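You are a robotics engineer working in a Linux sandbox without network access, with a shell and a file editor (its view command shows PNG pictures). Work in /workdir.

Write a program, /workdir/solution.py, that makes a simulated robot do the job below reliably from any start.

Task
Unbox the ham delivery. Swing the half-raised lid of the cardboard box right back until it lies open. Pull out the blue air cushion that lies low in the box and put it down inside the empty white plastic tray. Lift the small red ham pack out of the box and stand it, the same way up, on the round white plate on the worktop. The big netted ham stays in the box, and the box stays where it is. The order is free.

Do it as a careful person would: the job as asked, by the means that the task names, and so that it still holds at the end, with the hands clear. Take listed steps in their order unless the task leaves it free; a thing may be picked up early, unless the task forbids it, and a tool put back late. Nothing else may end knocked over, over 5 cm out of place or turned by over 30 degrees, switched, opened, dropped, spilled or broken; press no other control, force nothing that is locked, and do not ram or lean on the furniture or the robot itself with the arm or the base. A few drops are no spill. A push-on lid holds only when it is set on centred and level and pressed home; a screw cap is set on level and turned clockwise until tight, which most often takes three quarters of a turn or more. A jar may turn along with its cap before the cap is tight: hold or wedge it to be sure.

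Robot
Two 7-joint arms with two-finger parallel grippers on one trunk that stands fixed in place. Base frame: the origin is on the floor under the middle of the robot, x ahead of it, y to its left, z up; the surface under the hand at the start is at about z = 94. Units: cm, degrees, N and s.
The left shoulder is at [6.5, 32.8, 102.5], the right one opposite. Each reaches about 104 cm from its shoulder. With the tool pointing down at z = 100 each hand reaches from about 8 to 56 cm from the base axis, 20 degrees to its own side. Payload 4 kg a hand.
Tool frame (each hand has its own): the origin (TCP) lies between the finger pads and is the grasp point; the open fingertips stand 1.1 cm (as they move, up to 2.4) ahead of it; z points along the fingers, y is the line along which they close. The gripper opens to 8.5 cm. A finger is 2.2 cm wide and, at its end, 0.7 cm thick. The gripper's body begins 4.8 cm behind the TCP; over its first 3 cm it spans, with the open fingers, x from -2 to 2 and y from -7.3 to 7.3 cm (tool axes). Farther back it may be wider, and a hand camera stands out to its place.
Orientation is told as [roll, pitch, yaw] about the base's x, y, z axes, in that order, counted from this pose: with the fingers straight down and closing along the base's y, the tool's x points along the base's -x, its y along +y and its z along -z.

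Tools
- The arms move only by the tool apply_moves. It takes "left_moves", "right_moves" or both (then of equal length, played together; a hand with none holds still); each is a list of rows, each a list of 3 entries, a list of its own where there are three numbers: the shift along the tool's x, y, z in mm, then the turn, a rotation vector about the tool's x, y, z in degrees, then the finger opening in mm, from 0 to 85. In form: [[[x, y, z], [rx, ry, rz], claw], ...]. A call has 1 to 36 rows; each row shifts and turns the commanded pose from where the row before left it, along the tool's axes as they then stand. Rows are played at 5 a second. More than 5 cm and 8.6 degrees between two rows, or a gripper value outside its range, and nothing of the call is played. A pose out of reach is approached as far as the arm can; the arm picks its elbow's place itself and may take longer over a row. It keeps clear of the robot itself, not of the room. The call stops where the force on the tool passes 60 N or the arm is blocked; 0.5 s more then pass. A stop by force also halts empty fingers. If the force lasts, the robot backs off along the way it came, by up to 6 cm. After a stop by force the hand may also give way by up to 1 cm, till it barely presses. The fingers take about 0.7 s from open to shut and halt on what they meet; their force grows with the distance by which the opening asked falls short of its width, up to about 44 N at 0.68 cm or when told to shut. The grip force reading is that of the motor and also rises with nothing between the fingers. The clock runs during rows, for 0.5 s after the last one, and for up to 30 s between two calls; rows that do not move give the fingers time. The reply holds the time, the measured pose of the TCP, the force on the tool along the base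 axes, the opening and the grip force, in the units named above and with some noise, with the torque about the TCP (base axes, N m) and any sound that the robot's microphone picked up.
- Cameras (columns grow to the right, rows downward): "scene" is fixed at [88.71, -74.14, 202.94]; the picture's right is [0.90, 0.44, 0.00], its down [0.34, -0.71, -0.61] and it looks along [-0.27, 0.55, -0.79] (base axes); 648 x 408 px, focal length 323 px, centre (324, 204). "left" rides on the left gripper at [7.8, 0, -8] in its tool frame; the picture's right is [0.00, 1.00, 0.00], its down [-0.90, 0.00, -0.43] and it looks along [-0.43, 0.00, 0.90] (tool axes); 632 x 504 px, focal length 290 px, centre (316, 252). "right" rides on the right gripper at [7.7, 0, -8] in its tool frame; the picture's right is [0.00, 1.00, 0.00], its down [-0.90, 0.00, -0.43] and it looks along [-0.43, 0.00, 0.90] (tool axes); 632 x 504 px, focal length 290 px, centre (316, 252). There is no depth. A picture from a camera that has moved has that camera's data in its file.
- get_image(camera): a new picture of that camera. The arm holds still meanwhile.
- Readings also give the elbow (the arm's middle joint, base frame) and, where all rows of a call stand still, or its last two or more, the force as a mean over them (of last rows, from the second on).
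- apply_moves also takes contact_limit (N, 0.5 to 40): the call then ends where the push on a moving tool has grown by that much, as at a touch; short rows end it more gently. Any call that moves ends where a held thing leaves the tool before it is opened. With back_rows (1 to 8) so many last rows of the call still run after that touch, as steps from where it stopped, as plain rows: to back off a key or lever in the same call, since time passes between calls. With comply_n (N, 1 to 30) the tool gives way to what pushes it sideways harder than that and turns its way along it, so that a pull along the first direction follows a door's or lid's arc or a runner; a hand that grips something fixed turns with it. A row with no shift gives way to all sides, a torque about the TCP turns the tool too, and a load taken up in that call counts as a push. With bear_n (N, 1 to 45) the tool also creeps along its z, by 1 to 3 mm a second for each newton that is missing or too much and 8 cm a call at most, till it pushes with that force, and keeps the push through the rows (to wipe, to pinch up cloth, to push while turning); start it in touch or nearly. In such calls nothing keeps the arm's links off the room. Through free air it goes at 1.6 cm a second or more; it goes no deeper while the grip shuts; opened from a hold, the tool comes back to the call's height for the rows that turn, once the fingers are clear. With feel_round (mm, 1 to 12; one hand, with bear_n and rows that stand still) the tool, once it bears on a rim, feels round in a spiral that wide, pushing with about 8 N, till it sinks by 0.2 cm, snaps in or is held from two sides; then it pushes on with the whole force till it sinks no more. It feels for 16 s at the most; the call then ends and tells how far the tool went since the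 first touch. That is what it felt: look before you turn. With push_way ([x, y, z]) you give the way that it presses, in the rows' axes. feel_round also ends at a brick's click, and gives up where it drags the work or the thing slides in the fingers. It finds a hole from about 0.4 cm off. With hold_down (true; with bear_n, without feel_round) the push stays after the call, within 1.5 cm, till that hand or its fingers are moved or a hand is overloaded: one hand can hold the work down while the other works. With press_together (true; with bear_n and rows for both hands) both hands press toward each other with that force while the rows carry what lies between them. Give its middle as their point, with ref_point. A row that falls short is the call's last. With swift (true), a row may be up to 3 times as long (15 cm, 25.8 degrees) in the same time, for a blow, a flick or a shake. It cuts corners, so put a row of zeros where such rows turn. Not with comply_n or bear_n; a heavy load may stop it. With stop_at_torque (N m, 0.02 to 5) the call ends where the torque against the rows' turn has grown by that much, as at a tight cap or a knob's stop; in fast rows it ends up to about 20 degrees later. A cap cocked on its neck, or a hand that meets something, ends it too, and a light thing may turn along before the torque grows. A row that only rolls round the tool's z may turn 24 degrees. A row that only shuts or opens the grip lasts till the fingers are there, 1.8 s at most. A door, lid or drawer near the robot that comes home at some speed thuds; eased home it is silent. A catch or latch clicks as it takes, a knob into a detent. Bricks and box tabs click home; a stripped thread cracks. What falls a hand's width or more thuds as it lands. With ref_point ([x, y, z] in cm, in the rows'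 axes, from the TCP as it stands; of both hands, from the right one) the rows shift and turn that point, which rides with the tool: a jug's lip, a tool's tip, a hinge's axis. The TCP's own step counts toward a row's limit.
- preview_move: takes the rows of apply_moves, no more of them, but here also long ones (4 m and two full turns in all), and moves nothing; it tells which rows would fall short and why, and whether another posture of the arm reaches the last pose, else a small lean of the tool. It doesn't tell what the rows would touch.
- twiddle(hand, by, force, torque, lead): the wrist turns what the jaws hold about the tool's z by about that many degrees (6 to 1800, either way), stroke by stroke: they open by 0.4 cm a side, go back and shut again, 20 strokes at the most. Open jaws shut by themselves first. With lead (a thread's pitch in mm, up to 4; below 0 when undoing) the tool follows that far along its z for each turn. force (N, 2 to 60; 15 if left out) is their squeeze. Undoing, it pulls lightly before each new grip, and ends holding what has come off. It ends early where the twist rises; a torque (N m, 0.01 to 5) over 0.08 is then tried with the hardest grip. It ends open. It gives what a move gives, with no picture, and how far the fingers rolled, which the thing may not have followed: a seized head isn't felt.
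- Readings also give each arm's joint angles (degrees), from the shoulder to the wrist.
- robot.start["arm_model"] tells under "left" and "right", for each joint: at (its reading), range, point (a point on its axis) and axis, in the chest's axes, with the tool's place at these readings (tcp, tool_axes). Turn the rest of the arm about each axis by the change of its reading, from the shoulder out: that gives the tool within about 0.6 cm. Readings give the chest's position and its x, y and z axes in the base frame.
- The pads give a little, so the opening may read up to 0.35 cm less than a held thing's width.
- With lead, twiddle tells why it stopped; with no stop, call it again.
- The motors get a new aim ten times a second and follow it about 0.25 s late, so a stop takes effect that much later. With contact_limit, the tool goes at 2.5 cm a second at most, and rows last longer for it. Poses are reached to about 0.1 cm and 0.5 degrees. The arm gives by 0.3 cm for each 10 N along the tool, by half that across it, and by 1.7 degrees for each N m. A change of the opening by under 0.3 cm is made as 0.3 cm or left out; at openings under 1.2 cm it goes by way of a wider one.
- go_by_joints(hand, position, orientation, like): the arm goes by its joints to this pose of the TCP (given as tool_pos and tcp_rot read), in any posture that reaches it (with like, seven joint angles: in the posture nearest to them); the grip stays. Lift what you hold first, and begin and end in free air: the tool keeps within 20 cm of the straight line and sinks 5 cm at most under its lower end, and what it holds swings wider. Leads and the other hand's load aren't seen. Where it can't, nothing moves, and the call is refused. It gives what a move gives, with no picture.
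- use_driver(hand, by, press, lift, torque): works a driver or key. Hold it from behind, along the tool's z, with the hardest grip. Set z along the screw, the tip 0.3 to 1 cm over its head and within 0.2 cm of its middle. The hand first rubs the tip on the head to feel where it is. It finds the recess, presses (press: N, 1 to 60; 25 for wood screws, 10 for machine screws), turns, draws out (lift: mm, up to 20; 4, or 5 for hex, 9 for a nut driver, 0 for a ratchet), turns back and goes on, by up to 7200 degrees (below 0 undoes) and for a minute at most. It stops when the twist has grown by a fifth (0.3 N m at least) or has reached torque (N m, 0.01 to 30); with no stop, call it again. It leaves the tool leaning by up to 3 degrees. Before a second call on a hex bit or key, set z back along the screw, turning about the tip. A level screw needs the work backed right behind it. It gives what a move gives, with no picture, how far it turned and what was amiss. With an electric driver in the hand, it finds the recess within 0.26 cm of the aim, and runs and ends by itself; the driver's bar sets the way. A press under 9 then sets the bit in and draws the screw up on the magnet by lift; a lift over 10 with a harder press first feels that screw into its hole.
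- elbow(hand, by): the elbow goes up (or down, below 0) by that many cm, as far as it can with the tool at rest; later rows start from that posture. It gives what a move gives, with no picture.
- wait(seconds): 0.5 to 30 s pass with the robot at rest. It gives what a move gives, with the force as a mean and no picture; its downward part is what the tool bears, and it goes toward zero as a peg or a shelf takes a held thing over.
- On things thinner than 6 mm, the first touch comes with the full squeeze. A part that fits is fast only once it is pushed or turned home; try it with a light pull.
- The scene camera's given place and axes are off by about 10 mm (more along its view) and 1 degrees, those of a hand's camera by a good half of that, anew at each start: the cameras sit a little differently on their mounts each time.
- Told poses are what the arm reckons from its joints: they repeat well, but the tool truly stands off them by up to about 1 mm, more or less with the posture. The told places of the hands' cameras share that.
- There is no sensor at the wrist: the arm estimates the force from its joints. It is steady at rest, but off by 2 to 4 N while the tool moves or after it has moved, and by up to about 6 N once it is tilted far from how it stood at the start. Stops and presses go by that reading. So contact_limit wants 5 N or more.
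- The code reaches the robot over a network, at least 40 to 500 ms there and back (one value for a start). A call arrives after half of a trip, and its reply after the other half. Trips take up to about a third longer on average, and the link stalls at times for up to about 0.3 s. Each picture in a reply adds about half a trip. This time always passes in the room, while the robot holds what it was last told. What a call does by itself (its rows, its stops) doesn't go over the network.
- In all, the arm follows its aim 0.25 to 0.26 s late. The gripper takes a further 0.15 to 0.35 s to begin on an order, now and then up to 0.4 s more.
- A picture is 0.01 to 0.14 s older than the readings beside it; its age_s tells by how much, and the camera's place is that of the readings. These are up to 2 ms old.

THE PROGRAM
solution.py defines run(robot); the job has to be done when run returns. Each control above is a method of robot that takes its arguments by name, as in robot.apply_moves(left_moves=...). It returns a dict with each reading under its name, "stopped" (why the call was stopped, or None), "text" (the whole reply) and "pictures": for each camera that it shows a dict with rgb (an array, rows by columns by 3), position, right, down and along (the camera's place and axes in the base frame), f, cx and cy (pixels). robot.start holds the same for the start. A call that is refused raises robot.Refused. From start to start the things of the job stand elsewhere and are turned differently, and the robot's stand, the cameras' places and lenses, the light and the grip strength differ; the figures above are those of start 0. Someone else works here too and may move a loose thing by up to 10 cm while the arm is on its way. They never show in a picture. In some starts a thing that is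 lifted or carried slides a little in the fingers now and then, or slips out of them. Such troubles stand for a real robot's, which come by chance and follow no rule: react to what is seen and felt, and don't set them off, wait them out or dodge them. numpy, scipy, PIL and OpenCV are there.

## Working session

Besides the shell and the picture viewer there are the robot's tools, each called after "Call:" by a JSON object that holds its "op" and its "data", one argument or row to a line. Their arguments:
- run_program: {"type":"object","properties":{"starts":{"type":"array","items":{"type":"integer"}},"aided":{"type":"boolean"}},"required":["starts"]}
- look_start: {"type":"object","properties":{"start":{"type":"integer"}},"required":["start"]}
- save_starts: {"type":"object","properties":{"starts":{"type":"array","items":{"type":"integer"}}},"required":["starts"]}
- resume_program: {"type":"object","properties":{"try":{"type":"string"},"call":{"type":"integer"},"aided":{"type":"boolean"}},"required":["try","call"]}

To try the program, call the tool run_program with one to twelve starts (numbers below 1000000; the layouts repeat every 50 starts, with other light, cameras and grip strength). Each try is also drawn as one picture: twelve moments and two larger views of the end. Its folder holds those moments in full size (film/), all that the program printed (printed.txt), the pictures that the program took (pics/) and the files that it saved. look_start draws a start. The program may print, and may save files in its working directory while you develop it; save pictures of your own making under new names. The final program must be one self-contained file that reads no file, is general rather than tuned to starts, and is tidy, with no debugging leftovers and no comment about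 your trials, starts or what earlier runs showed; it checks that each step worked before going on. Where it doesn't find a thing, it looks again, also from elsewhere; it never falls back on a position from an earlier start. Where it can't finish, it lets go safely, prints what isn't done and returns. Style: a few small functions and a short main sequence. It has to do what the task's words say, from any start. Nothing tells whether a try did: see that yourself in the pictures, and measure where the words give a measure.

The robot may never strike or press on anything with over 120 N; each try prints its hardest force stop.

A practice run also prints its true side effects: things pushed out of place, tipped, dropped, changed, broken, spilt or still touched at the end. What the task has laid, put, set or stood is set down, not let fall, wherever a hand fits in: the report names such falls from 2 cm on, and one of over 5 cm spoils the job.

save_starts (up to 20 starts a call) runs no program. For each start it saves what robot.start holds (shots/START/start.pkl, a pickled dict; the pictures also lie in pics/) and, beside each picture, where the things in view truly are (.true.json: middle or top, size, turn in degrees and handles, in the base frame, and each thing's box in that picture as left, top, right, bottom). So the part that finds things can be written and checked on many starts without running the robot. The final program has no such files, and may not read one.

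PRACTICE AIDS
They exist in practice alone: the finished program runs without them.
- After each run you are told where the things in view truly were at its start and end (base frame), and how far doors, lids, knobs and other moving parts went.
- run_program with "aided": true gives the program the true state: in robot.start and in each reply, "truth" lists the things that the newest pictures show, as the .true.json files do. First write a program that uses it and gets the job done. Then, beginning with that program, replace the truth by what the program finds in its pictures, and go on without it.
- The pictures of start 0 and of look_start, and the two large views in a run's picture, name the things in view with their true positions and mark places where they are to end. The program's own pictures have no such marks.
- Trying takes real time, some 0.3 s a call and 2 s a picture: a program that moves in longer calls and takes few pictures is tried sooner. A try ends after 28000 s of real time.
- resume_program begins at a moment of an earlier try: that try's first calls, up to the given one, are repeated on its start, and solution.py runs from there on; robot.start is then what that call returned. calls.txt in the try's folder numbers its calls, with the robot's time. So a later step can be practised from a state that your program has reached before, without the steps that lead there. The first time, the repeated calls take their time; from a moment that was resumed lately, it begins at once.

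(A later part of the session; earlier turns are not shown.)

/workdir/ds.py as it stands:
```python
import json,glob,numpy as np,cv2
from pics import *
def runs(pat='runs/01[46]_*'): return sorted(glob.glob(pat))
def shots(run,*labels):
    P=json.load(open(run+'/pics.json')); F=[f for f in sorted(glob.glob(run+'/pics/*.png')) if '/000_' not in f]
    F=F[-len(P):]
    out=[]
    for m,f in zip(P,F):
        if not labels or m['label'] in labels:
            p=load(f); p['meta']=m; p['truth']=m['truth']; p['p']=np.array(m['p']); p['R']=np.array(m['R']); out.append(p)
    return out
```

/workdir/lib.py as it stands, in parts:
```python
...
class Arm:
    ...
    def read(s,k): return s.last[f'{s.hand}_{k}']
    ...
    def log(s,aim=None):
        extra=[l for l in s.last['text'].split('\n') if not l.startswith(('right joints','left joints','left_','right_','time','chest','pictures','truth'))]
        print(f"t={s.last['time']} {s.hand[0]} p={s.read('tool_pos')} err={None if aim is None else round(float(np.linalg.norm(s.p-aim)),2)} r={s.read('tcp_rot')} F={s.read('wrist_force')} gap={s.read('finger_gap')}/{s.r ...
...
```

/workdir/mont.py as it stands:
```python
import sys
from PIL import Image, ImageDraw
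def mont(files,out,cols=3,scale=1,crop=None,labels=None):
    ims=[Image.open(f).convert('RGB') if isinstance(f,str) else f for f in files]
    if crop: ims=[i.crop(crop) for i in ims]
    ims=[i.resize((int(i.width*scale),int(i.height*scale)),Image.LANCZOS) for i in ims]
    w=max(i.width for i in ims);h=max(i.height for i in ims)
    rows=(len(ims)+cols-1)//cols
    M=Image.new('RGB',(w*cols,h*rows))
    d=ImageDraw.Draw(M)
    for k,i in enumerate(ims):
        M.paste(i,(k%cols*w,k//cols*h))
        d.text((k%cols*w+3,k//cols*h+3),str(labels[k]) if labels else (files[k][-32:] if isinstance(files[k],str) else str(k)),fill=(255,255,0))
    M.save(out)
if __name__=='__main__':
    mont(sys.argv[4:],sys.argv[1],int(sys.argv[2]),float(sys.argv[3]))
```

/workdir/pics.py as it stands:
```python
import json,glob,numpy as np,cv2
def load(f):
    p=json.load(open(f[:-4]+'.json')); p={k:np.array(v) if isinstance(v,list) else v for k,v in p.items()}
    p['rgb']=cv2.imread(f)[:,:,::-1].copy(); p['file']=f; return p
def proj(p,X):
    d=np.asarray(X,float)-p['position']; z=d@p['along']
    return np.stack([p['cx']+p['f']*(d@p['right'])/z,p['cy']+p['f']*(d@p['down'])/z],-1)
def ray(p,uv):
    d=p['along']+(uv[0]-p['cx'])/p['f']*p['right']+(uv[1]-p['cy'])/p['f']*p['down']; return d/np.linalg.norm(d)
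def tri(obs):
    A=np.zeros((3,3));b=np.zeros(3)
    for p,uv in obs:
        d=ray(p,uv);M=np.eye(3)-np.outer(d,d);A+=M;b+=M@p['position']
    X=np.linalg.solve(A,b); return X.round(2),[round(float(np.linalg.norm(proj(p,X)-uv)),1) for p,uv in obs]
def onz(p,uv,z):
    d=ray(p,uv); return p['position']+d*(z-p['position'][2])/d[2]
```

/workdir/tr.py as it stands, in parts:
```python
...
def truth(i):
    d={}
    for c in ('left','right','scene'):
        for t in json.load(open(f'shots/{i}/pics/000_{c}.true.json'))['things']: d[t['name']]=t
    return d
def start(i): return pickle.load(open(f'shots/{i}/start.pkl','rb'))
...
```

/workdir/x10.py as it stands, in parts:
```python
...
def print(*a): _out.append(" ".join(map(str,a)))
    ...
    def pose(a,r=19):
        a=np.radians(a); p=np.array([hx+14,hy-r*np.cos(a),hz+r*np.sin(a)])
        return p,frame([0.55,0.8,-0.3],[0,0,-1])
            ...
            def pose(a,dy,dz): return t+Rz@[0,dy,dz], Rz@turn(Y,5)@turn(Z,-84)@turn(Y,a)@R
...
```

View /workdir/tmp/a.png

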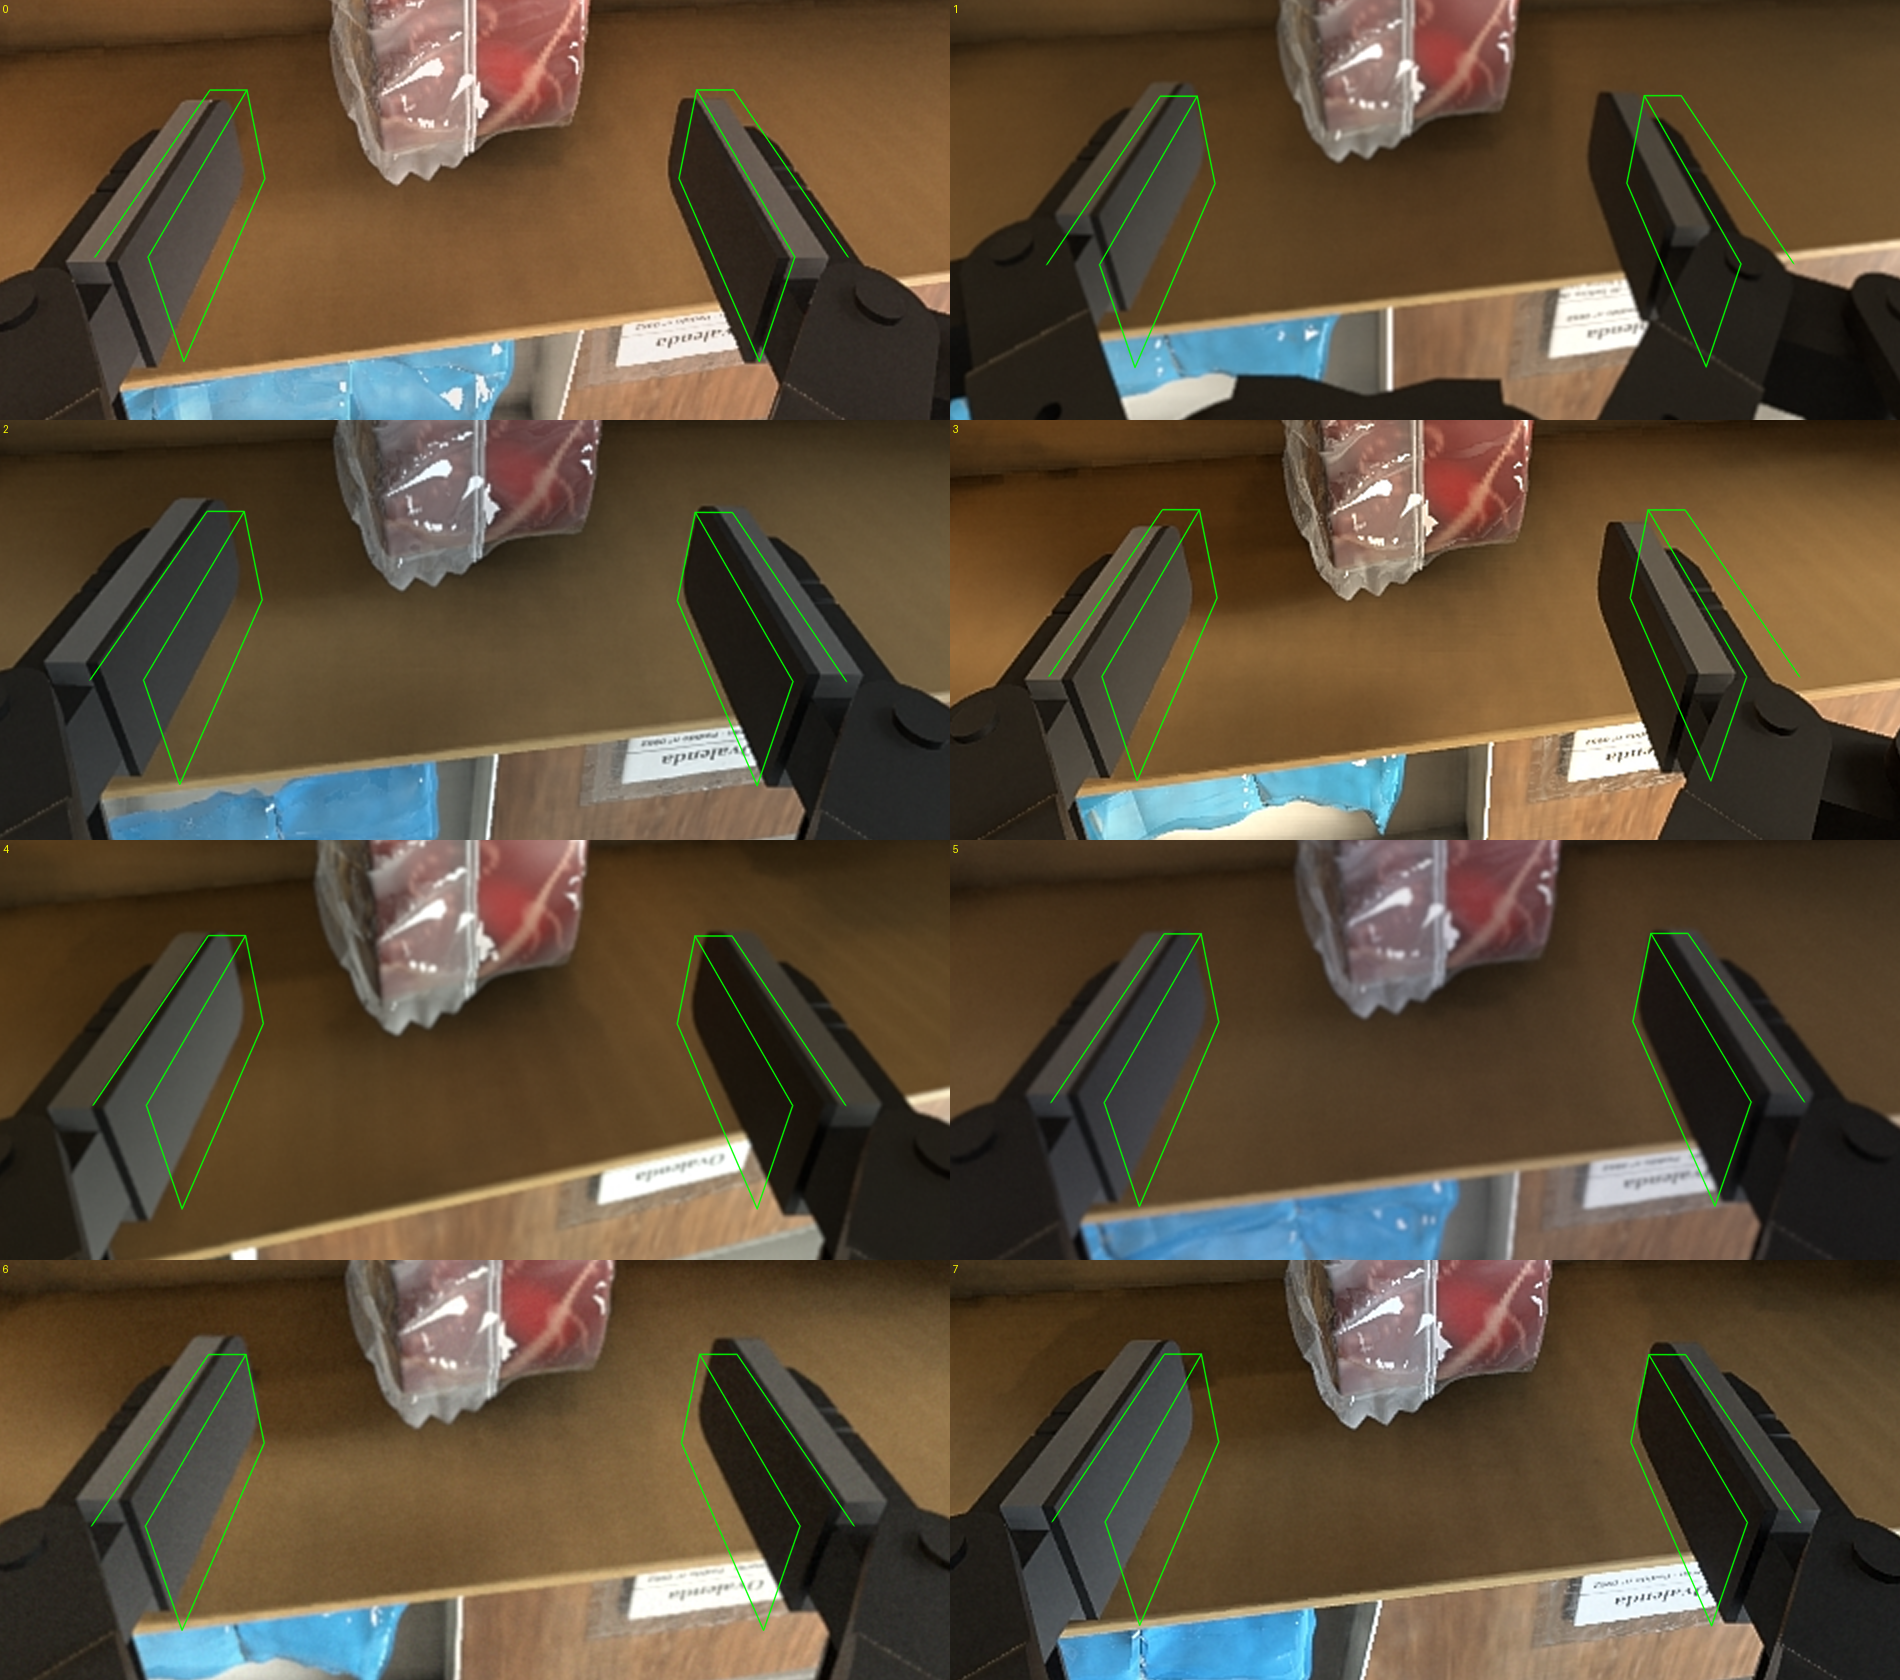

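```bash
cd /workdir && cat > per.py <<'EOF'
import numpy as np, cv2, itertools
from scipy.spatial.transform import Rotation
X,Y,Z=np.eye(3)
def turn(axis,deg): return Rotation.from_rotvec(np.asarray(axis)/np.linalg.norm(axis)*deg,degrees=True).as_matrix()
def block(xs,ys,zs): return np.array(list(itertools.product(xs,ys,zs)),float)
ANG=np.radians(np.arange(0,360,15)+7)
FAN=np.column_stack([np.cos(ANG),np.sin(ANG)]).astype('f4')
def tints(picture):
    r,g,b=np.log(cv2.GaussianBlur(picture['rgb'].astype('f4'),(0,0),0.8)+10).transpose(2,0,1)
    return r,g,b
def grey(p): r,g,b=tints(p); return np.minimum(b-r,0)/0.3
def card(p): r,g,b=tints(p); return (2*g-r-b)/0.2
def blue(p): r,g,b=tints(p); return np.clip(b-r,-0.2,0.2)/0.3
def meat(p): r,g,b=tints(p); return np.minimum(r+b-2*g,0.2)/0.25
def project(picture,points):
    axes=np.column_stack([picture[k] for k in('right','down','along')])
    local=(points-picture['position'])@axes
    return (picture['f']*local[...,:2]/np.maximum(local[...,2:],1)+[picture['cx']-.5,picture['cy']-.5]).astype('f4')
def hull(picture,points):
    uv=project(picture,points)
    return np.take_along_axis(uv,(uv@FAN.T).argmax(1)[...,None],1)
def outline_match(picture,tint,parts,blur):
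    dist=np.linalg.norm(parts[0].mean((0,1))-picture['position'])
    gap=max(1.5,blur*picture['f']/dist)
    tint=cv2.blur(tint,(int(gap)|1,)*2)
    total=weight=0
    for points in parts:
        corners=hull(picture,points)
        sides=np.roll(corners,-1,1)-corners
        length=np.linalg.norm(sides,axis=2)
        out=sides[...,::-1]*np.float32([gap,-gap])/(length[...,None]+1e-6)
        spots=corners[:,:,None]+sides[:,:,None]*np.linspace(.06,.94,8,dtype='f4')[:,None]
        inner,outer=(cv2.remap(tint,(spots+s*out[:,:,None]).reshape(len(points),-1,2),None,cv2.INTER_LINEAR,borderValue=np.nan) for s in(-1,1))
        step=np.nan_to_num(np.tanh(inner-outer)).reshape(len(points),-1,8).mean(2)
        total+=(step*length).sum(1); weight+=length.sum(1)
    return total/weight
def placed(parts,poses):
    R=Rotation.from_rotvec(poses[:,3:]*Z,degrees=True).as_matrix()
    return [part@R.transpose(0,2,1)+poses[:,None,:3] for part in parts]
def fit(pictures,tint,parts,guess,span,blur,fine=0.1):
    rng=np.random.default_rng(0)
    tints_=[tint(p) for p in pictures]
    size=max(np.linalg.norm(part[:,:2],axis=1).max() for part in parts)
    guess,span=np.array(guess,float),np.array(span,float)
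    scale=np.array([1,1,1,60/size])
    n=int(np.clip(np.prod(1+2*span/(blur*scale)),400,6000))
    poses=guess+span*rng.uniform(-1,1,(n,4))
    while True:
        shapes=placed(parts,poses)
        score=np.mean([outline_match(p,t,shapes,blur) for p,t in zip(pictures,tints_)],0)
        best=poses[np.argsort(-score)[:10]]
        if blur<fine: return best.mean(0) if 0 else best[0],score.max()
        poses=np.clip(np.repeat(best,30,0)+0.6*blur*scale*rng.normal(size=(300,4)),guess-span,guess+span)
        poses[0]=best[0]
        blur*=0.65
def draw(p,parts,pose,col=(0,255,0),im=None):
    im=p['rgb'].copy() if im is None else im
    for s in placed(parts,np.array([pose],float)):
        cv2.polylines(im,[np.int32(hull(p,s)[0]*16)],True,col,1,cv2.LINE_AA,4)
    return im
TRAY=[np.vstack([block((-20,20),(-11.3,11.3),(4,)),block((-19.6,19.6),(-10.9,10.9),(0,))])]
PLATE=[np.column_stack([9.95*FAN,np.full(24,1.9)])]
FINGERS=[block((-1.1,1.1),(4.25*s,4.95*s),(-2.6,1.1)) for s in(-1,1)]
def in_tool(p):
    q=dict(p); q['position']=p['R'].T@(p['position']-p['p'])
    for k in('right','down','along'): q[k]=p['R'].T@p[k]
    return q
EOF
cat > t1.py <<'EOF'
from ds import *; from per import *; import time
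from mont import mont; from PIL import Image
ims=[]
for r in runs():
    out=[]
    for p in shots(r,'box','lid','tray','cushion1','pack1','pack3','plate')[:8]:
        if p['meta']['cam']!='right': continue
        t=time.time(); q=in_tool(p); pose,s=fit([q],grey,FINGERS,[0,0,0,0],[1.5,1.5,1.5,0],0.3,0.03)
        out.append(f"{p['meta']['label']} {pose[:3].round(2)} {s:.2f}")
        if p['meta']['label']=='pack3': ims.append(Image.fromarray(draw(q,FINGERS,pose)[270:470,80:560]))
    print(r[-7:],' | '.join(out),round(time.time()-t,2))
mont(ims[:8],'tmp/a.png',2,1.8)
EOF
python3 t1.py
```

```text
_start6 box [-1.35 -1.09  1.5 ] 0.14 | lid [ 0.08 -0.29 -0.16] 0.34 | tray [ 0.06 -0.24 -0.25] 0.43 | cushion1 [ 0.05 -0.33 -0.06] 0.31 | plate [ 0.21 -0.15  0.05] 0.23 | pack1 [ 0.24 -0.15 -0.52] 0.18 | pack3 [ 0.17 -0.24 -0.19] 0.40 0.12
start13 box [-0.18 -0.5   0.44] 0.12 | lid [-0.32 -0.68  0.49] 0.26 | tray [-0.24 -0.69  1.03] 0.43 | cushion1 [-0.02 -0.61  1.07] 0.21 | plate [1.14 0.8  0.55] 0.21 | pack1 [-0.42 -0.01  1.16] 0.12 | pack3 [-0.11 -0.48  0.94] 0.44 0.12
start14 box [-0.01  0.19  0.18] 0.13 | lid [ 0.42 -0.05 -0.3 ] 0.29 | tray [ 0.83 -0.16 -0.51] 0.40 | cushion1 [ 0.68 -0.16 -0.39] 0.25 | plate [ 0.75 -0.23 -0.51] 0.27 | pack1 [ 0.71 -0.21 -0.34] 0.19 | pack3 [ 0.83 -0.1  -0.46] 0.39 0.12
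start15 box [-0.26 -0.52  0.02] 0.27 | lid [-0.32 -0.6   0.23] 0.45 | tray [-0.26 -0.5   0.25] 0.46 | cushion1 [-0.38 -0.58  0.22] 0.26 | plate [-0.13 -0.38 -0.09] 0.26 | pack1 [-1.43  0.48  0.23] 0.18 | pack3 [-0.21 -0.49  0.13] 0.43 0.13
start16 box [ 0.85  0.   -0.69] 0.23 | lid [ 0.61 -0.   -0.67] 0.29 | tray [ 0.76  0.03 -0.52] 0.46 | cushion1 [ 0.67  0.03 -0.58] 0.28 | plate [ 0.64  0.01 -0.63] 0.31 | pack1 [ 0.23  0.29 -1.06] 0.21 | pack3 [ 0.8   0.07 -0.69] 0.44 0.09
start17 box [ 0.42 -0.09 -0.4 ] 0.12 | lid [ 0.38 -0.09 -0.47] 0.28 | tray [ 0.42 -0.06 -0.37] 0.41 | cushion1 [ 0.69 -0.09 -0.2 ] 0.25 | plate [ 0.47 -0.12 -0.23] 0.23 | pack1 [ 0.47 -0.05 -0.26] 0.14 | pack3 [ 0.57 -0.01 -0.31] 0.41 0.12
start18 box [ 0.89  0.29 -0.68] 0.17 | lid [ 0.76  0.18 -0.36] 0.34 | tray [ 0.86  0.15 -0.39] 0.47 | cushion1 [ 1.    0.15 -0.32] 0.27 | plate [ 0.5   0.04 -0.18] 0.24 | pack1 [ 0.81  0.23 -0.54] 0.18 | pack3 [ 0.83  0.18 -0.27] 0.47 0.12
start19 box [ 0.85 -0.11 -0.47] 0.17 | lid [ 0.79 -0.16 -0.5 ] 0.38 | tray [ 0.85 -0.2  -0.48] 0.42 | cushion1 [ 1.04 -0.2  -0.43] 0.27 | plate [ 0.7  -0.07 -0.4 ] 0.26 | pack1 [ 0.8  -0.14 -0.48] 0.19 | pack3 [ 0.92 -0.1  -0.52] 0.41 0.12
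_start4 box [-0.05 -0.12 -0.6 ] 0.21 | lid [ 0.05 -0.1  -0.44] 0.35 | tray [ 0.01 -0.08 -0.51] 0.43 | cushion1 [ 0.02 -0.05 -0.39] 0.33 | plate [-0.08 -0.09 -0.5 ] 0.31 | pack1 [ 0.1   0.07 -0.76] 0.19 | pack3 [ 0.11  0.02 -0.45] 0.40 0.15
```

View /workdir/tmp/a.png

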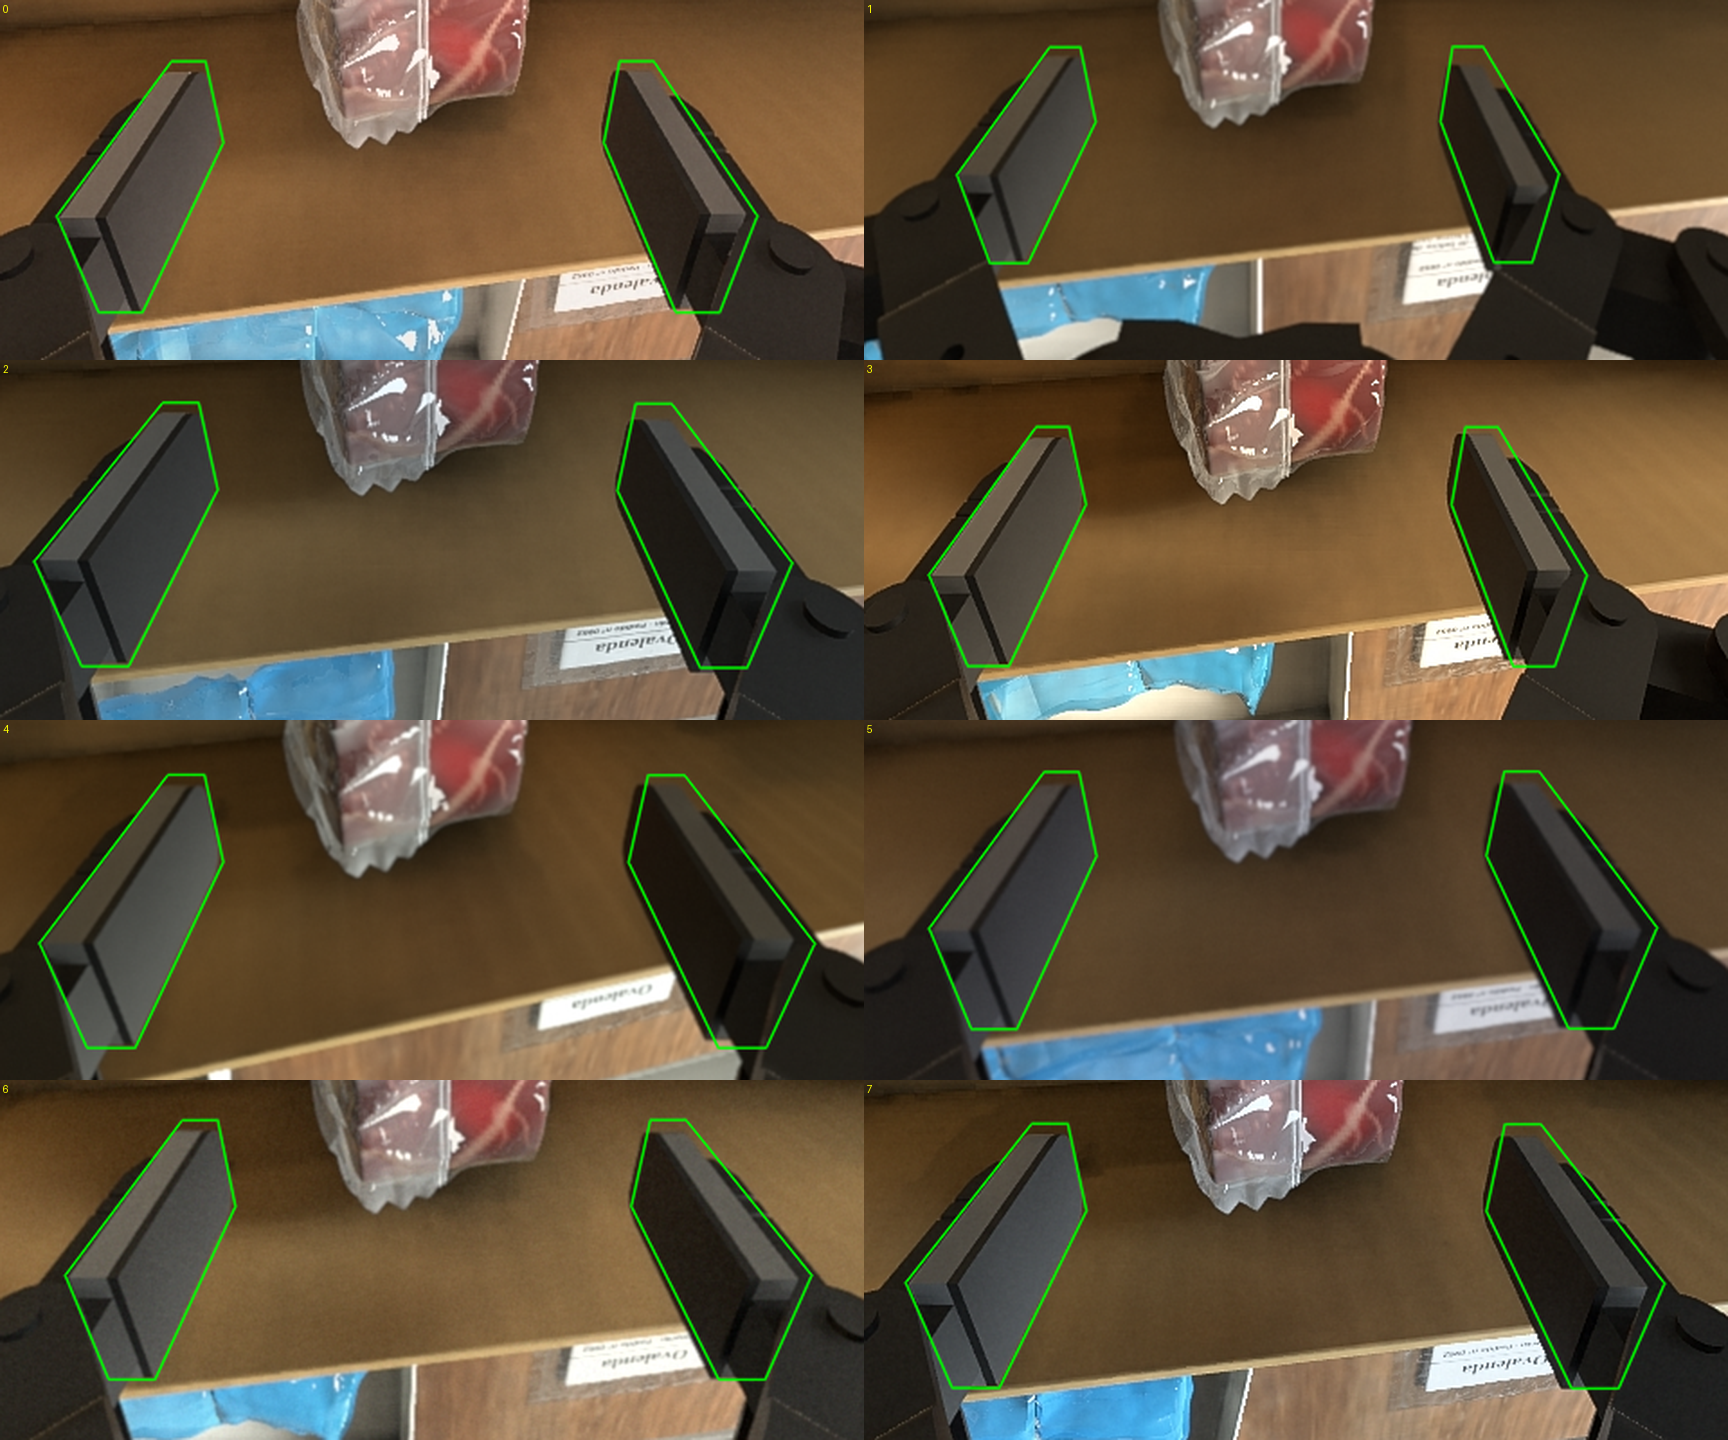

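```bash
cd /workdir && cat > t2.py <<'EOF'
from ds import *; from per import *; import per
from scipy.optimize import minimize
pics=[in_tool(shots(r,'pack3')[0]) for r in runs()]
T=[grey(p) for p in pics]
def model(v):
    y0,y1,z1,y2,z2,y3=v
    f=np.vstack([block((-1.1,1.1),(y0,y1),(-2.6,z1)),block((-.6,.6),(y2,),(z2,)),block((-.6,.6),(y3,),(-2.6,))])
    return [f,f*[1,-1,1]]
v=np.array([4.3,4.95,.8,5.3,0,5.5])
P=[fit([p],grey,model(v),[0,0,0,0],[1.5,1.5,1.5,0],.3,.03)[0] for p in pics]
for it in range(5):
    m=np.mean(P,0)*[1,0,1,0]*0.5; P=[q-m for q in P]
    f=lambda v:-np.mean([outline_match(p,t,placed(model(v),q[None]),.08)[0] for p,t,q in zip(pics,T,P)])
    v=minimize(f,v,method='Powell',options=dict(xtol=.01,maxfev=300,direc=np.eye(6)*.1)).x
    R=[fit([p],grey,model(v),[0,0,0,0],[1.5,1.5,1.5,0],.3,.03) for p in pics]; P=[r[0] for r in R]
    print(v.round(2),np.mean(P,0).round(2),np.mean([r[1] for r in R]).round(3))
print(np.array(P).round(2)[:,:3].tolist())
EOF
python3 t2.py
```

```text
[ 4.38  5.18  1.01  4.17 -2.84  4.17] [ 0.17 -0.11 -0.    0.  ] 0.449
[ 4.42  5.24  1.13  4.19 -2.88  4.13] [ 0.09 -0.12  0.03  0.  ] 0.454
[ 4.45  5.28  1.16  4.22 -2.87  4.17] [ 0.02 -0.13  0.08  0.  ] 0.458
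[ 4.45  5.29  1.17  4.24 -2.88  4.17] [ 0.04 -0.12  0.06  0.  ] 0.455
[ 4.46  5.3   1.19  4.25 -2.89  4.18] [ 0.02 -0.12  0.07  0.  ] 0.454
[[-0.19, -0.18, -0.04], [-0.57, -0.49, 1.31], [0.41, -0.12, -0.19], [-0.59, -0.45, 0.33], [0.39, 0.07, -0.39], [0.14, 0.01, -0.03], [0.43, 0.19, 0.03], [0.51, -0.1, -0.24], [-0.33, 0.02, -0.17]]
```

```bash
cd /workdir && sed -i 's/^FINGERS=.*/FINGERS=[block((-1.1,1.1),(4.45*s,5.3*s),(-2.6,1.2)) for s in(-1,1)]/' per.py && cat >> per.py <<'EOF'
def lid(angle,r=(0,31)):
    a=np.radians(angle); return np.array([[x,15.5-k*np.cos(a),14.5+k*np.sin(a)] for x in(-29.9,29.9) for k in r])
BOX=[block((-31.7,31.7),(-15.4,15.4),(0,14.3))]
EOF
cat >> ds.py <<'EOF'
import per,functools
@functools.cache
def calib(run):
    return per.fit([per.in_tool(p) for p in shots(run,'tray','lid') if p['meta']['cam']=='right'][:2],per.grey,per.FINGERS,[0,0,0,0],[1.8,1.5,1.8,0],.3,.03)[0][:3]
def cshots(run,*labels):
    S=shots(run,*labels)
    for p in S:
        if p['meta']['cam']=='right': p['position']=p['position']-p['R']@calib(run)
    return S
EOF
cat > t3.py <<'EOF'
from ds import *; from per import *; import time,tr
from mont import mont; from PIL import Image
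ims=[]
def err(pose,t,sym=180): return (pose[:2]-t['centre'][:2]).round(1).tolist()+[round((pose[3]-t['yaw']+sym/2)%sym-sym/2)]
for r in runs():
    print(r,calib(r).round(2))
    o=[]
    for p in cshots(r,'tray','tray held0','tray held1','tray after'):
        t=p['truth']['cutlery tray']; pose,s=fit([p],grey,TRAY,[t['centre'][0]+5,t['centre'][1]-4,94,0],[18,18,0,45],2)
        o.append(f"{p['meta']['label'][5:]} {err(pose,t)} {s:.2f}")
    print('   tray',' | '.join(o)); o=[]
    for p in cshots(r,'box','lid','plate','plate held0','plate held1','pack after'):
        if p['meta']['cam']!='right': continue
        t=p['truth']['side plate']; pose,s=fit([p],grey,PLATE,[t['centre'][0]+5,t['centre'][1]-4,94,0],[18,18,0,0],1.5)
        o.append(f"{p['meta']['label'][-5:]} {err(pose,t)[:2]} {s:.2f}")
    print('   plate',' | '.join(o))
EOF
python3 t3.py
```

```text
runs/014_start6 [-0.37 -0.29  0.11]
   tray  [9.5, -0.7, 0] 0.43 | held0 [0.6, -0.1, 0] 0.41 | held1 [-0.0, 4.9, -22] 0.19 | after [9.5, -0.5, 0] 0.43
   plate box [-0.8, 0.5] 0.37 | lid [-0.1, 0.2] 0.40 | plate [0.1, 0.5] 0.40
runs/016_start13 [-0.44 -0.71  1.08]
   tray  [0.3, 0.1, -1] 0.74 | held0 [-0.4, -0.1, -1] 0.40 | held1 [-0.2, 5.8, -20] 0.15 | after [0.3, 0.2, -1] 0.75
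   plate box [0.5, -0.0] 0.42 | lid [0.2, 0.1] 0.41 | plate [0.5, -0.1] 0.41 | held0 [0.2, 0.3] 0.38 | held1 [0.1, 0.3] 0.31 | after [0.5, -0.2] 0.43
runs/016_start14 [ 0.35 -0.2  -0.28]
   tray  [0.2, 0.4, 0] 0.65 | held0 [0.3, -0.4, 0] 0.36 | held1 [-1.6, 5.4, -15] 0.12 | after [0.2, 0.5, 0] 0.65
   plate box [0.4, 0.0] 0.37 | lid [0.3, 0.2] 0.38 | plate [0.5, 0.5] 0.38 | held0 [0.2, 0.6] 0.37 | held1 [0.3, 0.4] 0.26 | after [0.6, 0.3] 0.37
runs/016_start15 [-0.84 -0.63  0.55]
   tray  [-0.1, 0.4, 1] 0.69 | held0 [0.8, -0.4, 1] 0.45 | held1 [-2.1, 6.4, -17] 0.21 | after [-0.0, 0.3, 0] 0.65
   plate box [-0.2, -0.0] 0.45 | lid [0.1, -0.1] 0.39 | plate [0.3, 0.1] 0.39 | held0 [-0.2, 0.7] 0.39 | held1 [-0.1, 0.7] 0.27 | after [0.3, 0.1] 0.41
runs/016_start16 [ 0.24 -0.   -0.3 ]
   tray  [-0.1, 0.6, 0] 0.46 | held0 [0.8, -0.1, 0] 0.34 | held1 [-6.3, 8.2, -17] 0.11 | after [-0.0, 0.6, 0] 0.44
   plate box [-0.1, 0.0] 0.31 | lid [0.2, 0.2] 0.33 | plate [0.3, 0.3] 0.33 | held0 [-0.1, 0.9] 0.33 | held1 [-0.2, 0.8] 0.22 | after [0.2, 0.2] 0.33
runs/016_start17 [-0.01 -0.06 -0.06]
   tray  [-0.1, 0.5, 0] 0.42 | held0 [0.7, -0.5, 0] 0.31 | held1 [-1.8, 4.9, -15] 0.11 | after [-0.1, 0.5, 0] 0.43
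   plate box [0.9, -0.1] 0.32 | lid [0.9, 0.1] 0.32 | plate [-0.3, 0.3] 0.33 | held0 [0.0, 0.7] 0.31 | held1 [0.3, 0.6] 0.24 | after [-0.4, 0.2] 0.32
runs/016_start18 [ 0.44  0.17 -0.16]
   tray  [-0.3, 0.7, -1] 0.50 | held0 [0.9, -0.1, -1] 0.33 | held1 [-5.9, 14.0, -41] 0.09 | after [-0.3, 0.7, -1] 0.51
   plate box [0.4, 0.2] 0.36 | lid [0.1, 0.3] 0.37 | plate [-0.3, 0.9] 0.36 | held0 [-0.2, 0.9] 0.33 | held1 [-0.2, 0.6] 0.29 | after [-0.2, 1.0] 0.37
runs/016_start19 [ 0.4  -0.18 -0.23]
   tray  [-0.1, 0.6, 0] 0.54 | held0 [0.4, -0.3, 0] 0.34 | held1 [0.3, 5.6, -18] 0.13 | after [-0.1, 0.6, 1] 0.55
   plate box [-0.4, 0.9] 0.38 | lid [0.4, 0.6] 0.39 | plate [-0.3, 0.5] 0.36 | held0 [-0.0, 0.7] 0.30 | held1 [0.3, 0.5] 0.24 | after [-0.3, 0.3] 0.37
runs/016_start4 [-0.39 -0.08 -0.23]
   tray  [-0.0, 0.2, 0] 0.59 | held0 [0.0, -0.2, 0] 0.43 | held1 [-5.0, 6.6, -20] 0.14 | after [-0.0, 0.2, 0] 0.61
   plate box [-0.7, 0.2] 0.37 | lid [0.1, 0.1] 0.35 | plate [-0.5, 0.1] 0.36 | held0 [0.2, 0.4] 0.32 | held1 [0.3, 0.4] 0.25 | after [0.3, 0.3] 0.36
```

```bash
cd /workdir && cat > t4.py <<'EOF'
from ds import *; from per import *; import time,tr
from mont import mont; from PIL import Image
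ims=[]
def err(pose,t,sym=180): return (pose[:2]-t['centre'][:2]).round(1).tolist()+[round((pose[3]-t['yaw']+sym/2)%sym-sym/2)]
for i in range(20):
    p=tr.start(i)['pictures']['scene']; p={k:np.array(v) if isinstance(v,list) else v for k,v in p.items()}; T=tr.truth(i)
    hx,hy,_=T['far side flap']['pivot']; t0=time.time()
    b,s=fit([p],card,BOX+[lid(70)],[80,-5,94,0],[30,40,0,30],3); dt=time.time()-t0
    im=draw(p,BOX+[lid(70)],b)
    t,st=fit([p],grey,TRAY,[55,-20,94,0],[35,60,0,90],2.5); im=draw(p,TRAY,t,im=im)
    q,sq=fit([p],grey,PLATE,[50,-10,94,0],[30,60,0,0],1.5); im=draw(p,PLATE,q,im=im)
    print(i,'box',err(b,dict(centre=[hx+29.9,hy-15.5],yaw=0)),f'{s:.2f} {dt:.1f}s tray',err(t,T['cutlery tray']),f'{st:.2f} plate',err(q,T['side plate'])[:2],f'{sq:.2f}')
    ims.append(Image.fromarray(im))
mont(ims[:12],'tmp/a.png',4,.75)
EOF
python3 t4.py
```

```text
0 box [-2.5, -2.6, -1] 0.17 0.5s tray [-2.6, -1.5, -1] 0.66 plate [-2.7, -1.8] 0.53
1 box [-2.8, -0.9, 0] 0.19 0.6s tray [-1.0, -0.9, 0] 0.84 plate [-1.4, -1.0] 0.66
2 box [-0.9, -0.4, -1] 0.22 0.5s tray [-0.9, -0.2, -1] 0.76 plate [-1.2, 0.2] 0.45
3 box [-2.1, -0.5, 0] 0.19 0.4s tray [-1.4, -0.8, 0] 0.55 plate [-2.0, -1.0] 0.52
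4 box [1.2, 2.8, -1] 0.23 0.5s tray [0.7, 2.8, 0] 0.60 plate [0.3, 3.2] 0.45
5 box [1.1, 2.5, 0] 0.18 0.6s tray [1.1, 2.7, -1] 0.60 plate [22.5, 5.3] 0.29
6 box [-0.3, -1.0, 0] 0.21 0.3s tray [1.0, -1.3, 0] 0.87 plate [8.0, -27.3] 0.28
7 box [1.9, 0.4, 0] 0.19 0.7s tray [1.7, 0.9, 0] 0.74 plate [23.2, -0.7] 0.32
8 box [-1.5, -1.8, 2] 0.18 0.4s tray [-1.2, -2.3, 0] 0.55 plate [-20.7, 69.9] 0.36
9 box [-0.6, 0.1, 0] 0.26 0.8s tray [-0.2, 0.0, 0] 0.85 plate [-0.7, -0.5] 0.50
10 box [-0.8, -0.8, 0] 0.25 0.4s tray [0.1, -1.1, 0] 0.79 plate [0.2, -1.4] 0.35
11 box [-0.3, 1.4, 1] 0.19 0.4s tray [1.3, 0.7, 0] 0.60 plate [0.1, 0.6] 0.29
12 box [0.5, 2.9, 0] 0.18 0.3s tray [1.7, 2.2, 0] 0.60 plate [0.7, 2.8] 0.47
13 box [3.6, -0.1, 0] 0.21 0.4s tray [4.2, 0.1, 0] 0.88 plate [4.5, -0.2] 0.68
14 box [-1.1, -1.2, 1] 0.21 0.5s tray [0.4, -1.2, 2] 0.71 plate [0.2, -2.1] 0.54
15 box [-0.2, 3.1, 0] 0.19 0.6s tray [1.1, 2.1, 0] 0.86 plate [-0.3, 2.6] 0.38
16 box [-2.9, 0.2, -1] 0.24 0.4s tray [-1.7, -0.8, 1] 0.55 plate [-2.5, -0.3] 0.61
17 box [-0.9, -1.1, 0] 0.18 0.5s tray [-0.3, -1.5, -1] 0.54 plate [-2.4, -1.2] 0.44
18 box [-13.4, 1.6, 1] 0.15 0.5s tray [1.2, 0.8, -1] 0.68 plate [0.9, 0.7] 0.35
19 box [0.0, -0.8, 0] 0.20 0.6s tray [0.8, -0.8, 0] 0.65 plate [0.2, -1.4] 0.37
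```

```bash
cd /workdir && cat > t5.py <<'EOF'
from ds import *; from per import *; import time,tr
from mont import mont; from PIL import Image
ims=[]
def vis(t): return np.uint8(np.clip(t*50+100,0,255))[...,None].repeat(3,2)
for i in (18,16,13):
    p=tr.start(i)['pictures']['scene']; p={k:np.array(v) if isinstance(v,list) else v for k,v in p.items()}; T=tr.truth(i)
    b,s=fit([p],card,BOX+[lid(70)],[80,-5,94,0],[30,40,0,30],3)
    ims+=[Image.fromarray(draw(p,BOX+[lid(70)],b)),Image.fromarray(vis(card(p)))]
    q=cshots(f'runs/016_start{i}','box')[0]; hx,hy,_=T['far side flap']['pivot']
    ims+=[Image.fromarray(draw(q,BOX+[lid(70.6)],[hx+29.9,hy-15.5,94,0])[:408])]
mont(ims,'tmp/a.png',3,1)
EOF
python3 t5.py
```

```text
(no output)
```

View /workdir/tmp/a.png

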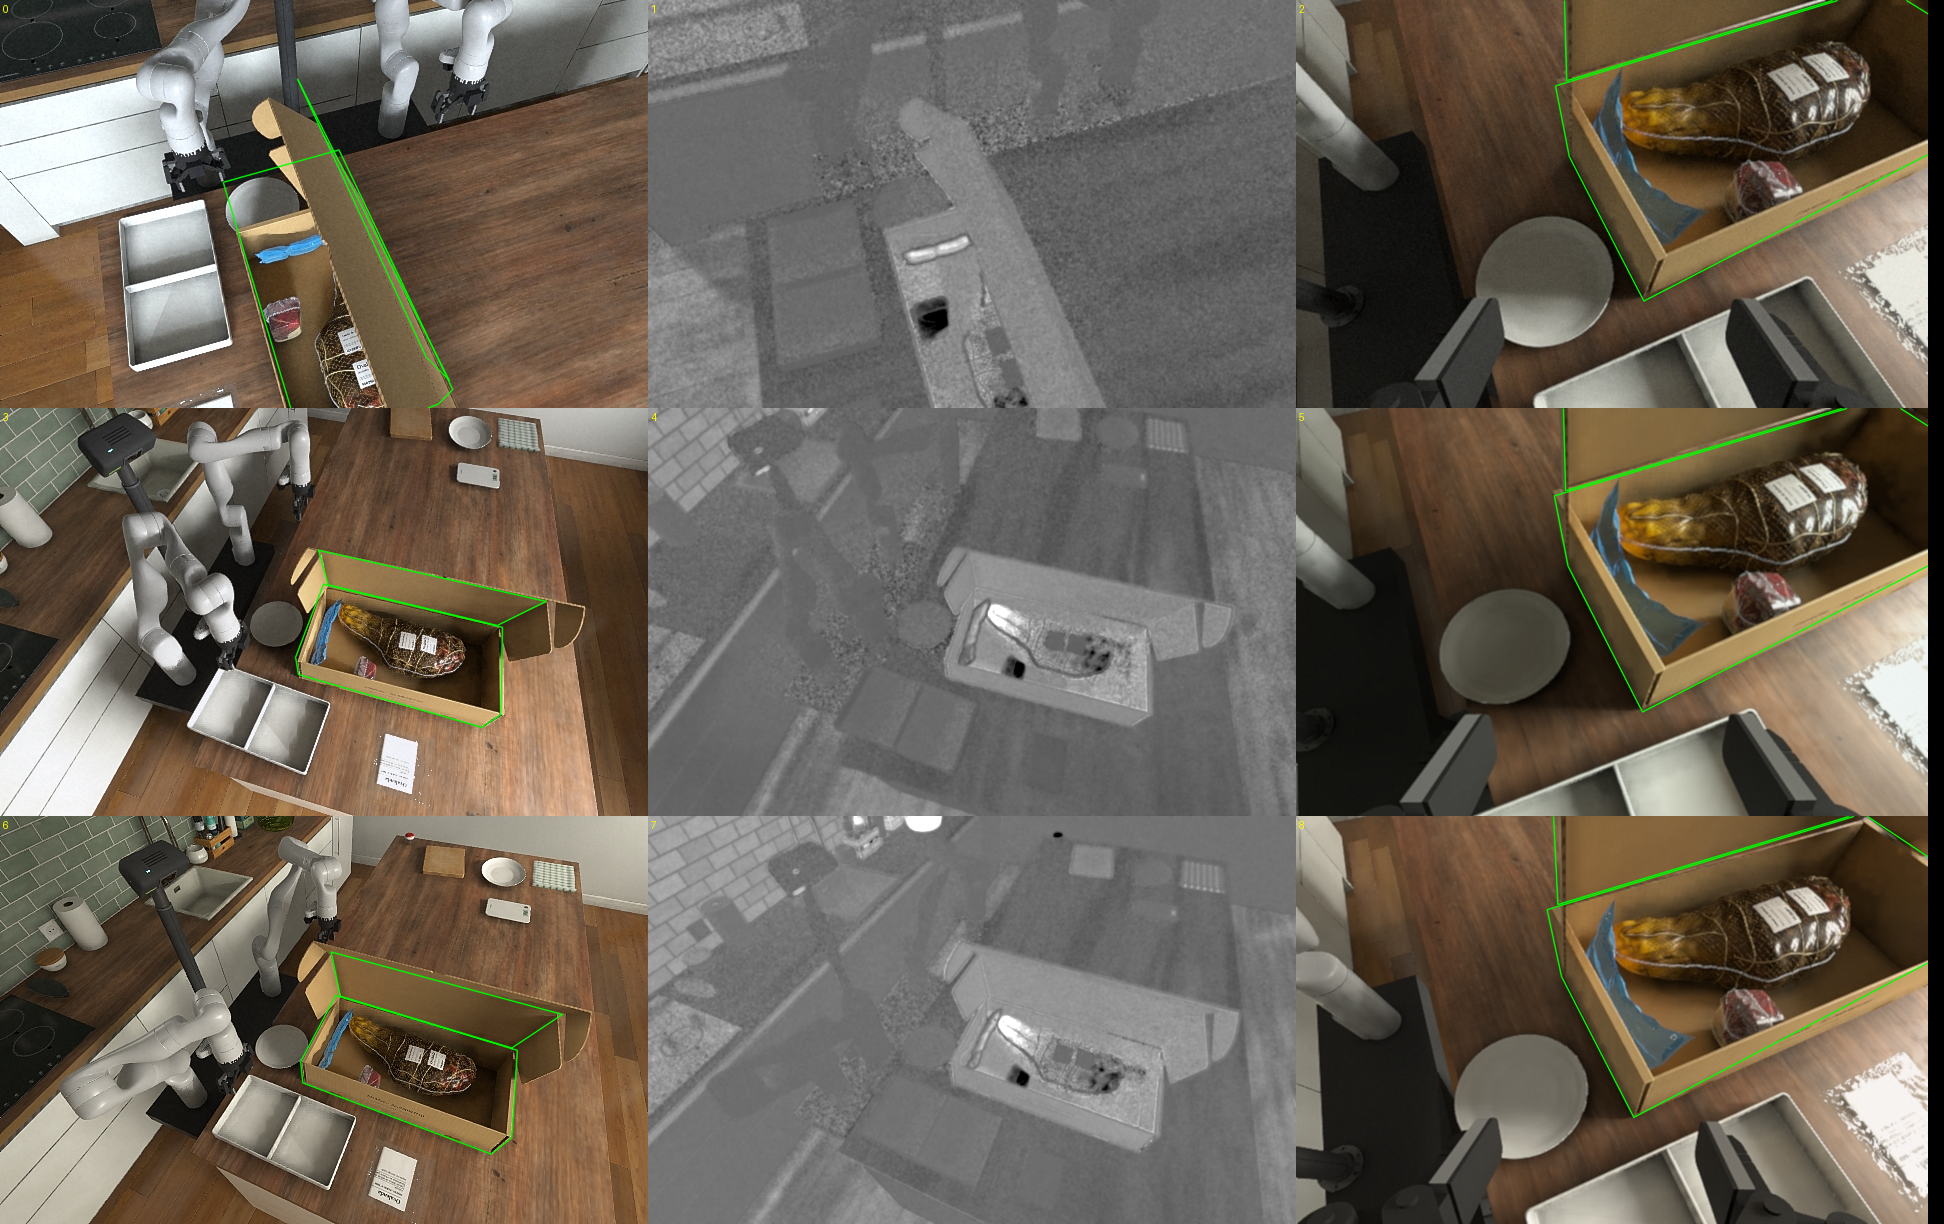

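```bash
cd /workdir && python3 - <<'EOF'
s=open('per.py').read()
s=s.replace("return (2*g-r-b)/0.2","return np.clip((g-b)-0.6*(r-g),0,0.6)/0.2")
s=s.replace("np.minimum(b-r,0)/0.3","np.minimum(b-r,0)/0.2")
s=s[:s.index("def lid(")]+'''LID=np.array([[x*s,-r,-n] for s in(-1,1) for x,r,n in((29.9,0,0),(29.9,31.2,0),(29.9,42,4.5),(34,7,11),(35.5,35,11.5))])
def lid(angle): return LID@turn(X,-angle).T+[0,15.5,14.5]
BOX=[block((-31.7,31.7),(-15.4,15.4),(0,14.3))]
'''
open('per.py','w').write(s)
EOF
cat > t4.py <<'EOF'
from ds import *; from per import *; import time,tr,os
from mont import mont; from PIL import Image
ims=[]
def err(pose,t,sym=180): return (pose[:2]-t['centre'][:2]).round(1).tolist()+[round((pose[3]-t['yaw']+sym/2)%sym-sym/2)]
for i in range(20):
    p=tr.start(i)['pictures']['scene']; p={k:np.array(v) if isinstance(v,list) else v for k,v in p.items()}; T=tr.truth(i)
    hx,hy,_=T['far side flap']['pivot']; t0=time.time(); tb=dict(centre=[hx+29.9,hy-15.5],yaw=0)
    M=BOX+[lid(70)]
    b,s=fit([p],card,M,[80,-5,94,0],[30,40,0,30],3); dt=time.time()-t0
    o=f'{i} scene {err(b,tb)} {s:.2f}'
    r=glob.glob(f'runs/01[46]_start{i}')
    if r:
        q=cshots(r[0],'box')[0]; h,s=fit([q],card,M,b,[16,16,0,10],2); o+=f' hand {err(h,tb)} {s:.2f}'
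        q,sc=cshots(r[0],'lid'); A=np.arange(0,211,5)
        for pic in q,sc:
            S=outline_match(pic,card(pic),[np.array([placed([lid(a)],h[None])[0][0] for a in A])],1)
            o+=f' lid {A[S.argmax()]} {S.max():.2f} (<150: {S[A<150].max():.2f})'
        if i in(18,16,13): ims+=[Image.fromarray(draw(p,M,b)),Image.fromarray(draw(q,[lid(198)],h)[:408]),Image.fromarray(draw(sc,[lid(198)],h))]
    print(o)
mont(ims,'tmp/a.png',3,.9)
EOF
python3 t4.py
```

```text
0 scene [-2.8, -2.1, 0] 0.20
1 scene [-2.7, -0.8, 0] 0.25
2 scene [-0.6, -0.3, -1] 0.25
3 scene [-2.6, -1.3, 1] 0.20
4 scene [-0.3, 2.8, 0] 0.27 hand [10.2, -1.4, -2] 0.05 lid 5 0.11 (<150: 0.11) lid 25 0.16 (<150: 0.16)
5 scene [0.3, 2.8, 0] 0.23
6 scene [-1.0, -0.7, 2] 0.19 hand [10.0, -0.8, -2] 0.05 lid 5 0.10 (<150: 0.10) lid 15 0.15 (<150: 0.15)
7 scene [-1.9, 0.6, 0] 0.22
8 scene [-0.3, -2.2, 1] 0.18
9 scene [-1.2, 0.4, 2] 0.26
10 scene [-0.9, -1.4, 0] 0.25
11 scene [1.2, 1.1, 1] 0.20
12 scene [0.2, 2.5, 1] 0.21
13 scene [2.4, -0.2, 0] 0.21 hand [10.3, -2.1, -2] 0.06 lid 0 0.11 (<150: 0.11) lid 200 0.11 (<150: 0.11)
14 scene [-1.2, -1.1, 1] 0.22 hand [11.2, -0.9, -2] 0.04 lid 0 0.11 (<150: 0.11) lid 10 0.15 (<150: 0.15)
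15 scene [-0.3, 2.8, 0] 0.24 hand [10.3, -0.6, -1] 0.06 lid 5 0.10 (<150: 0.10) lid 15 0.15 (<150: 0.15)
16 scene [-3.8, 0.2, 1] 0.25 hand [10.3, -0.6, -2] 0.03 lid 5 0.12 (<150: 0.12) lid 205 0.14 (<150: 0.11)
17 scene [-2.2, -1.1, 0] 0.25 hand [10.7, -1.2, -2] 0.03 lid 5 0.08 (<150: 0.08) lid 15 0.19 (<150: 0.19)
18 scene [-27.5, 0.9, 0] 0.14 hand [-13.5, -6.9, 9] 0.04 lid 200 0.03 (<150: 0.01) lid 120 0.12 (<150: 0.12)
19 scene [-0.5, -1.0, 0] 0.21 hand [11.0, 0.1, 0] 0.03 lid 5 0.11 (<150: 0.11) lid 70 0.20 (<150: 0.20)
```

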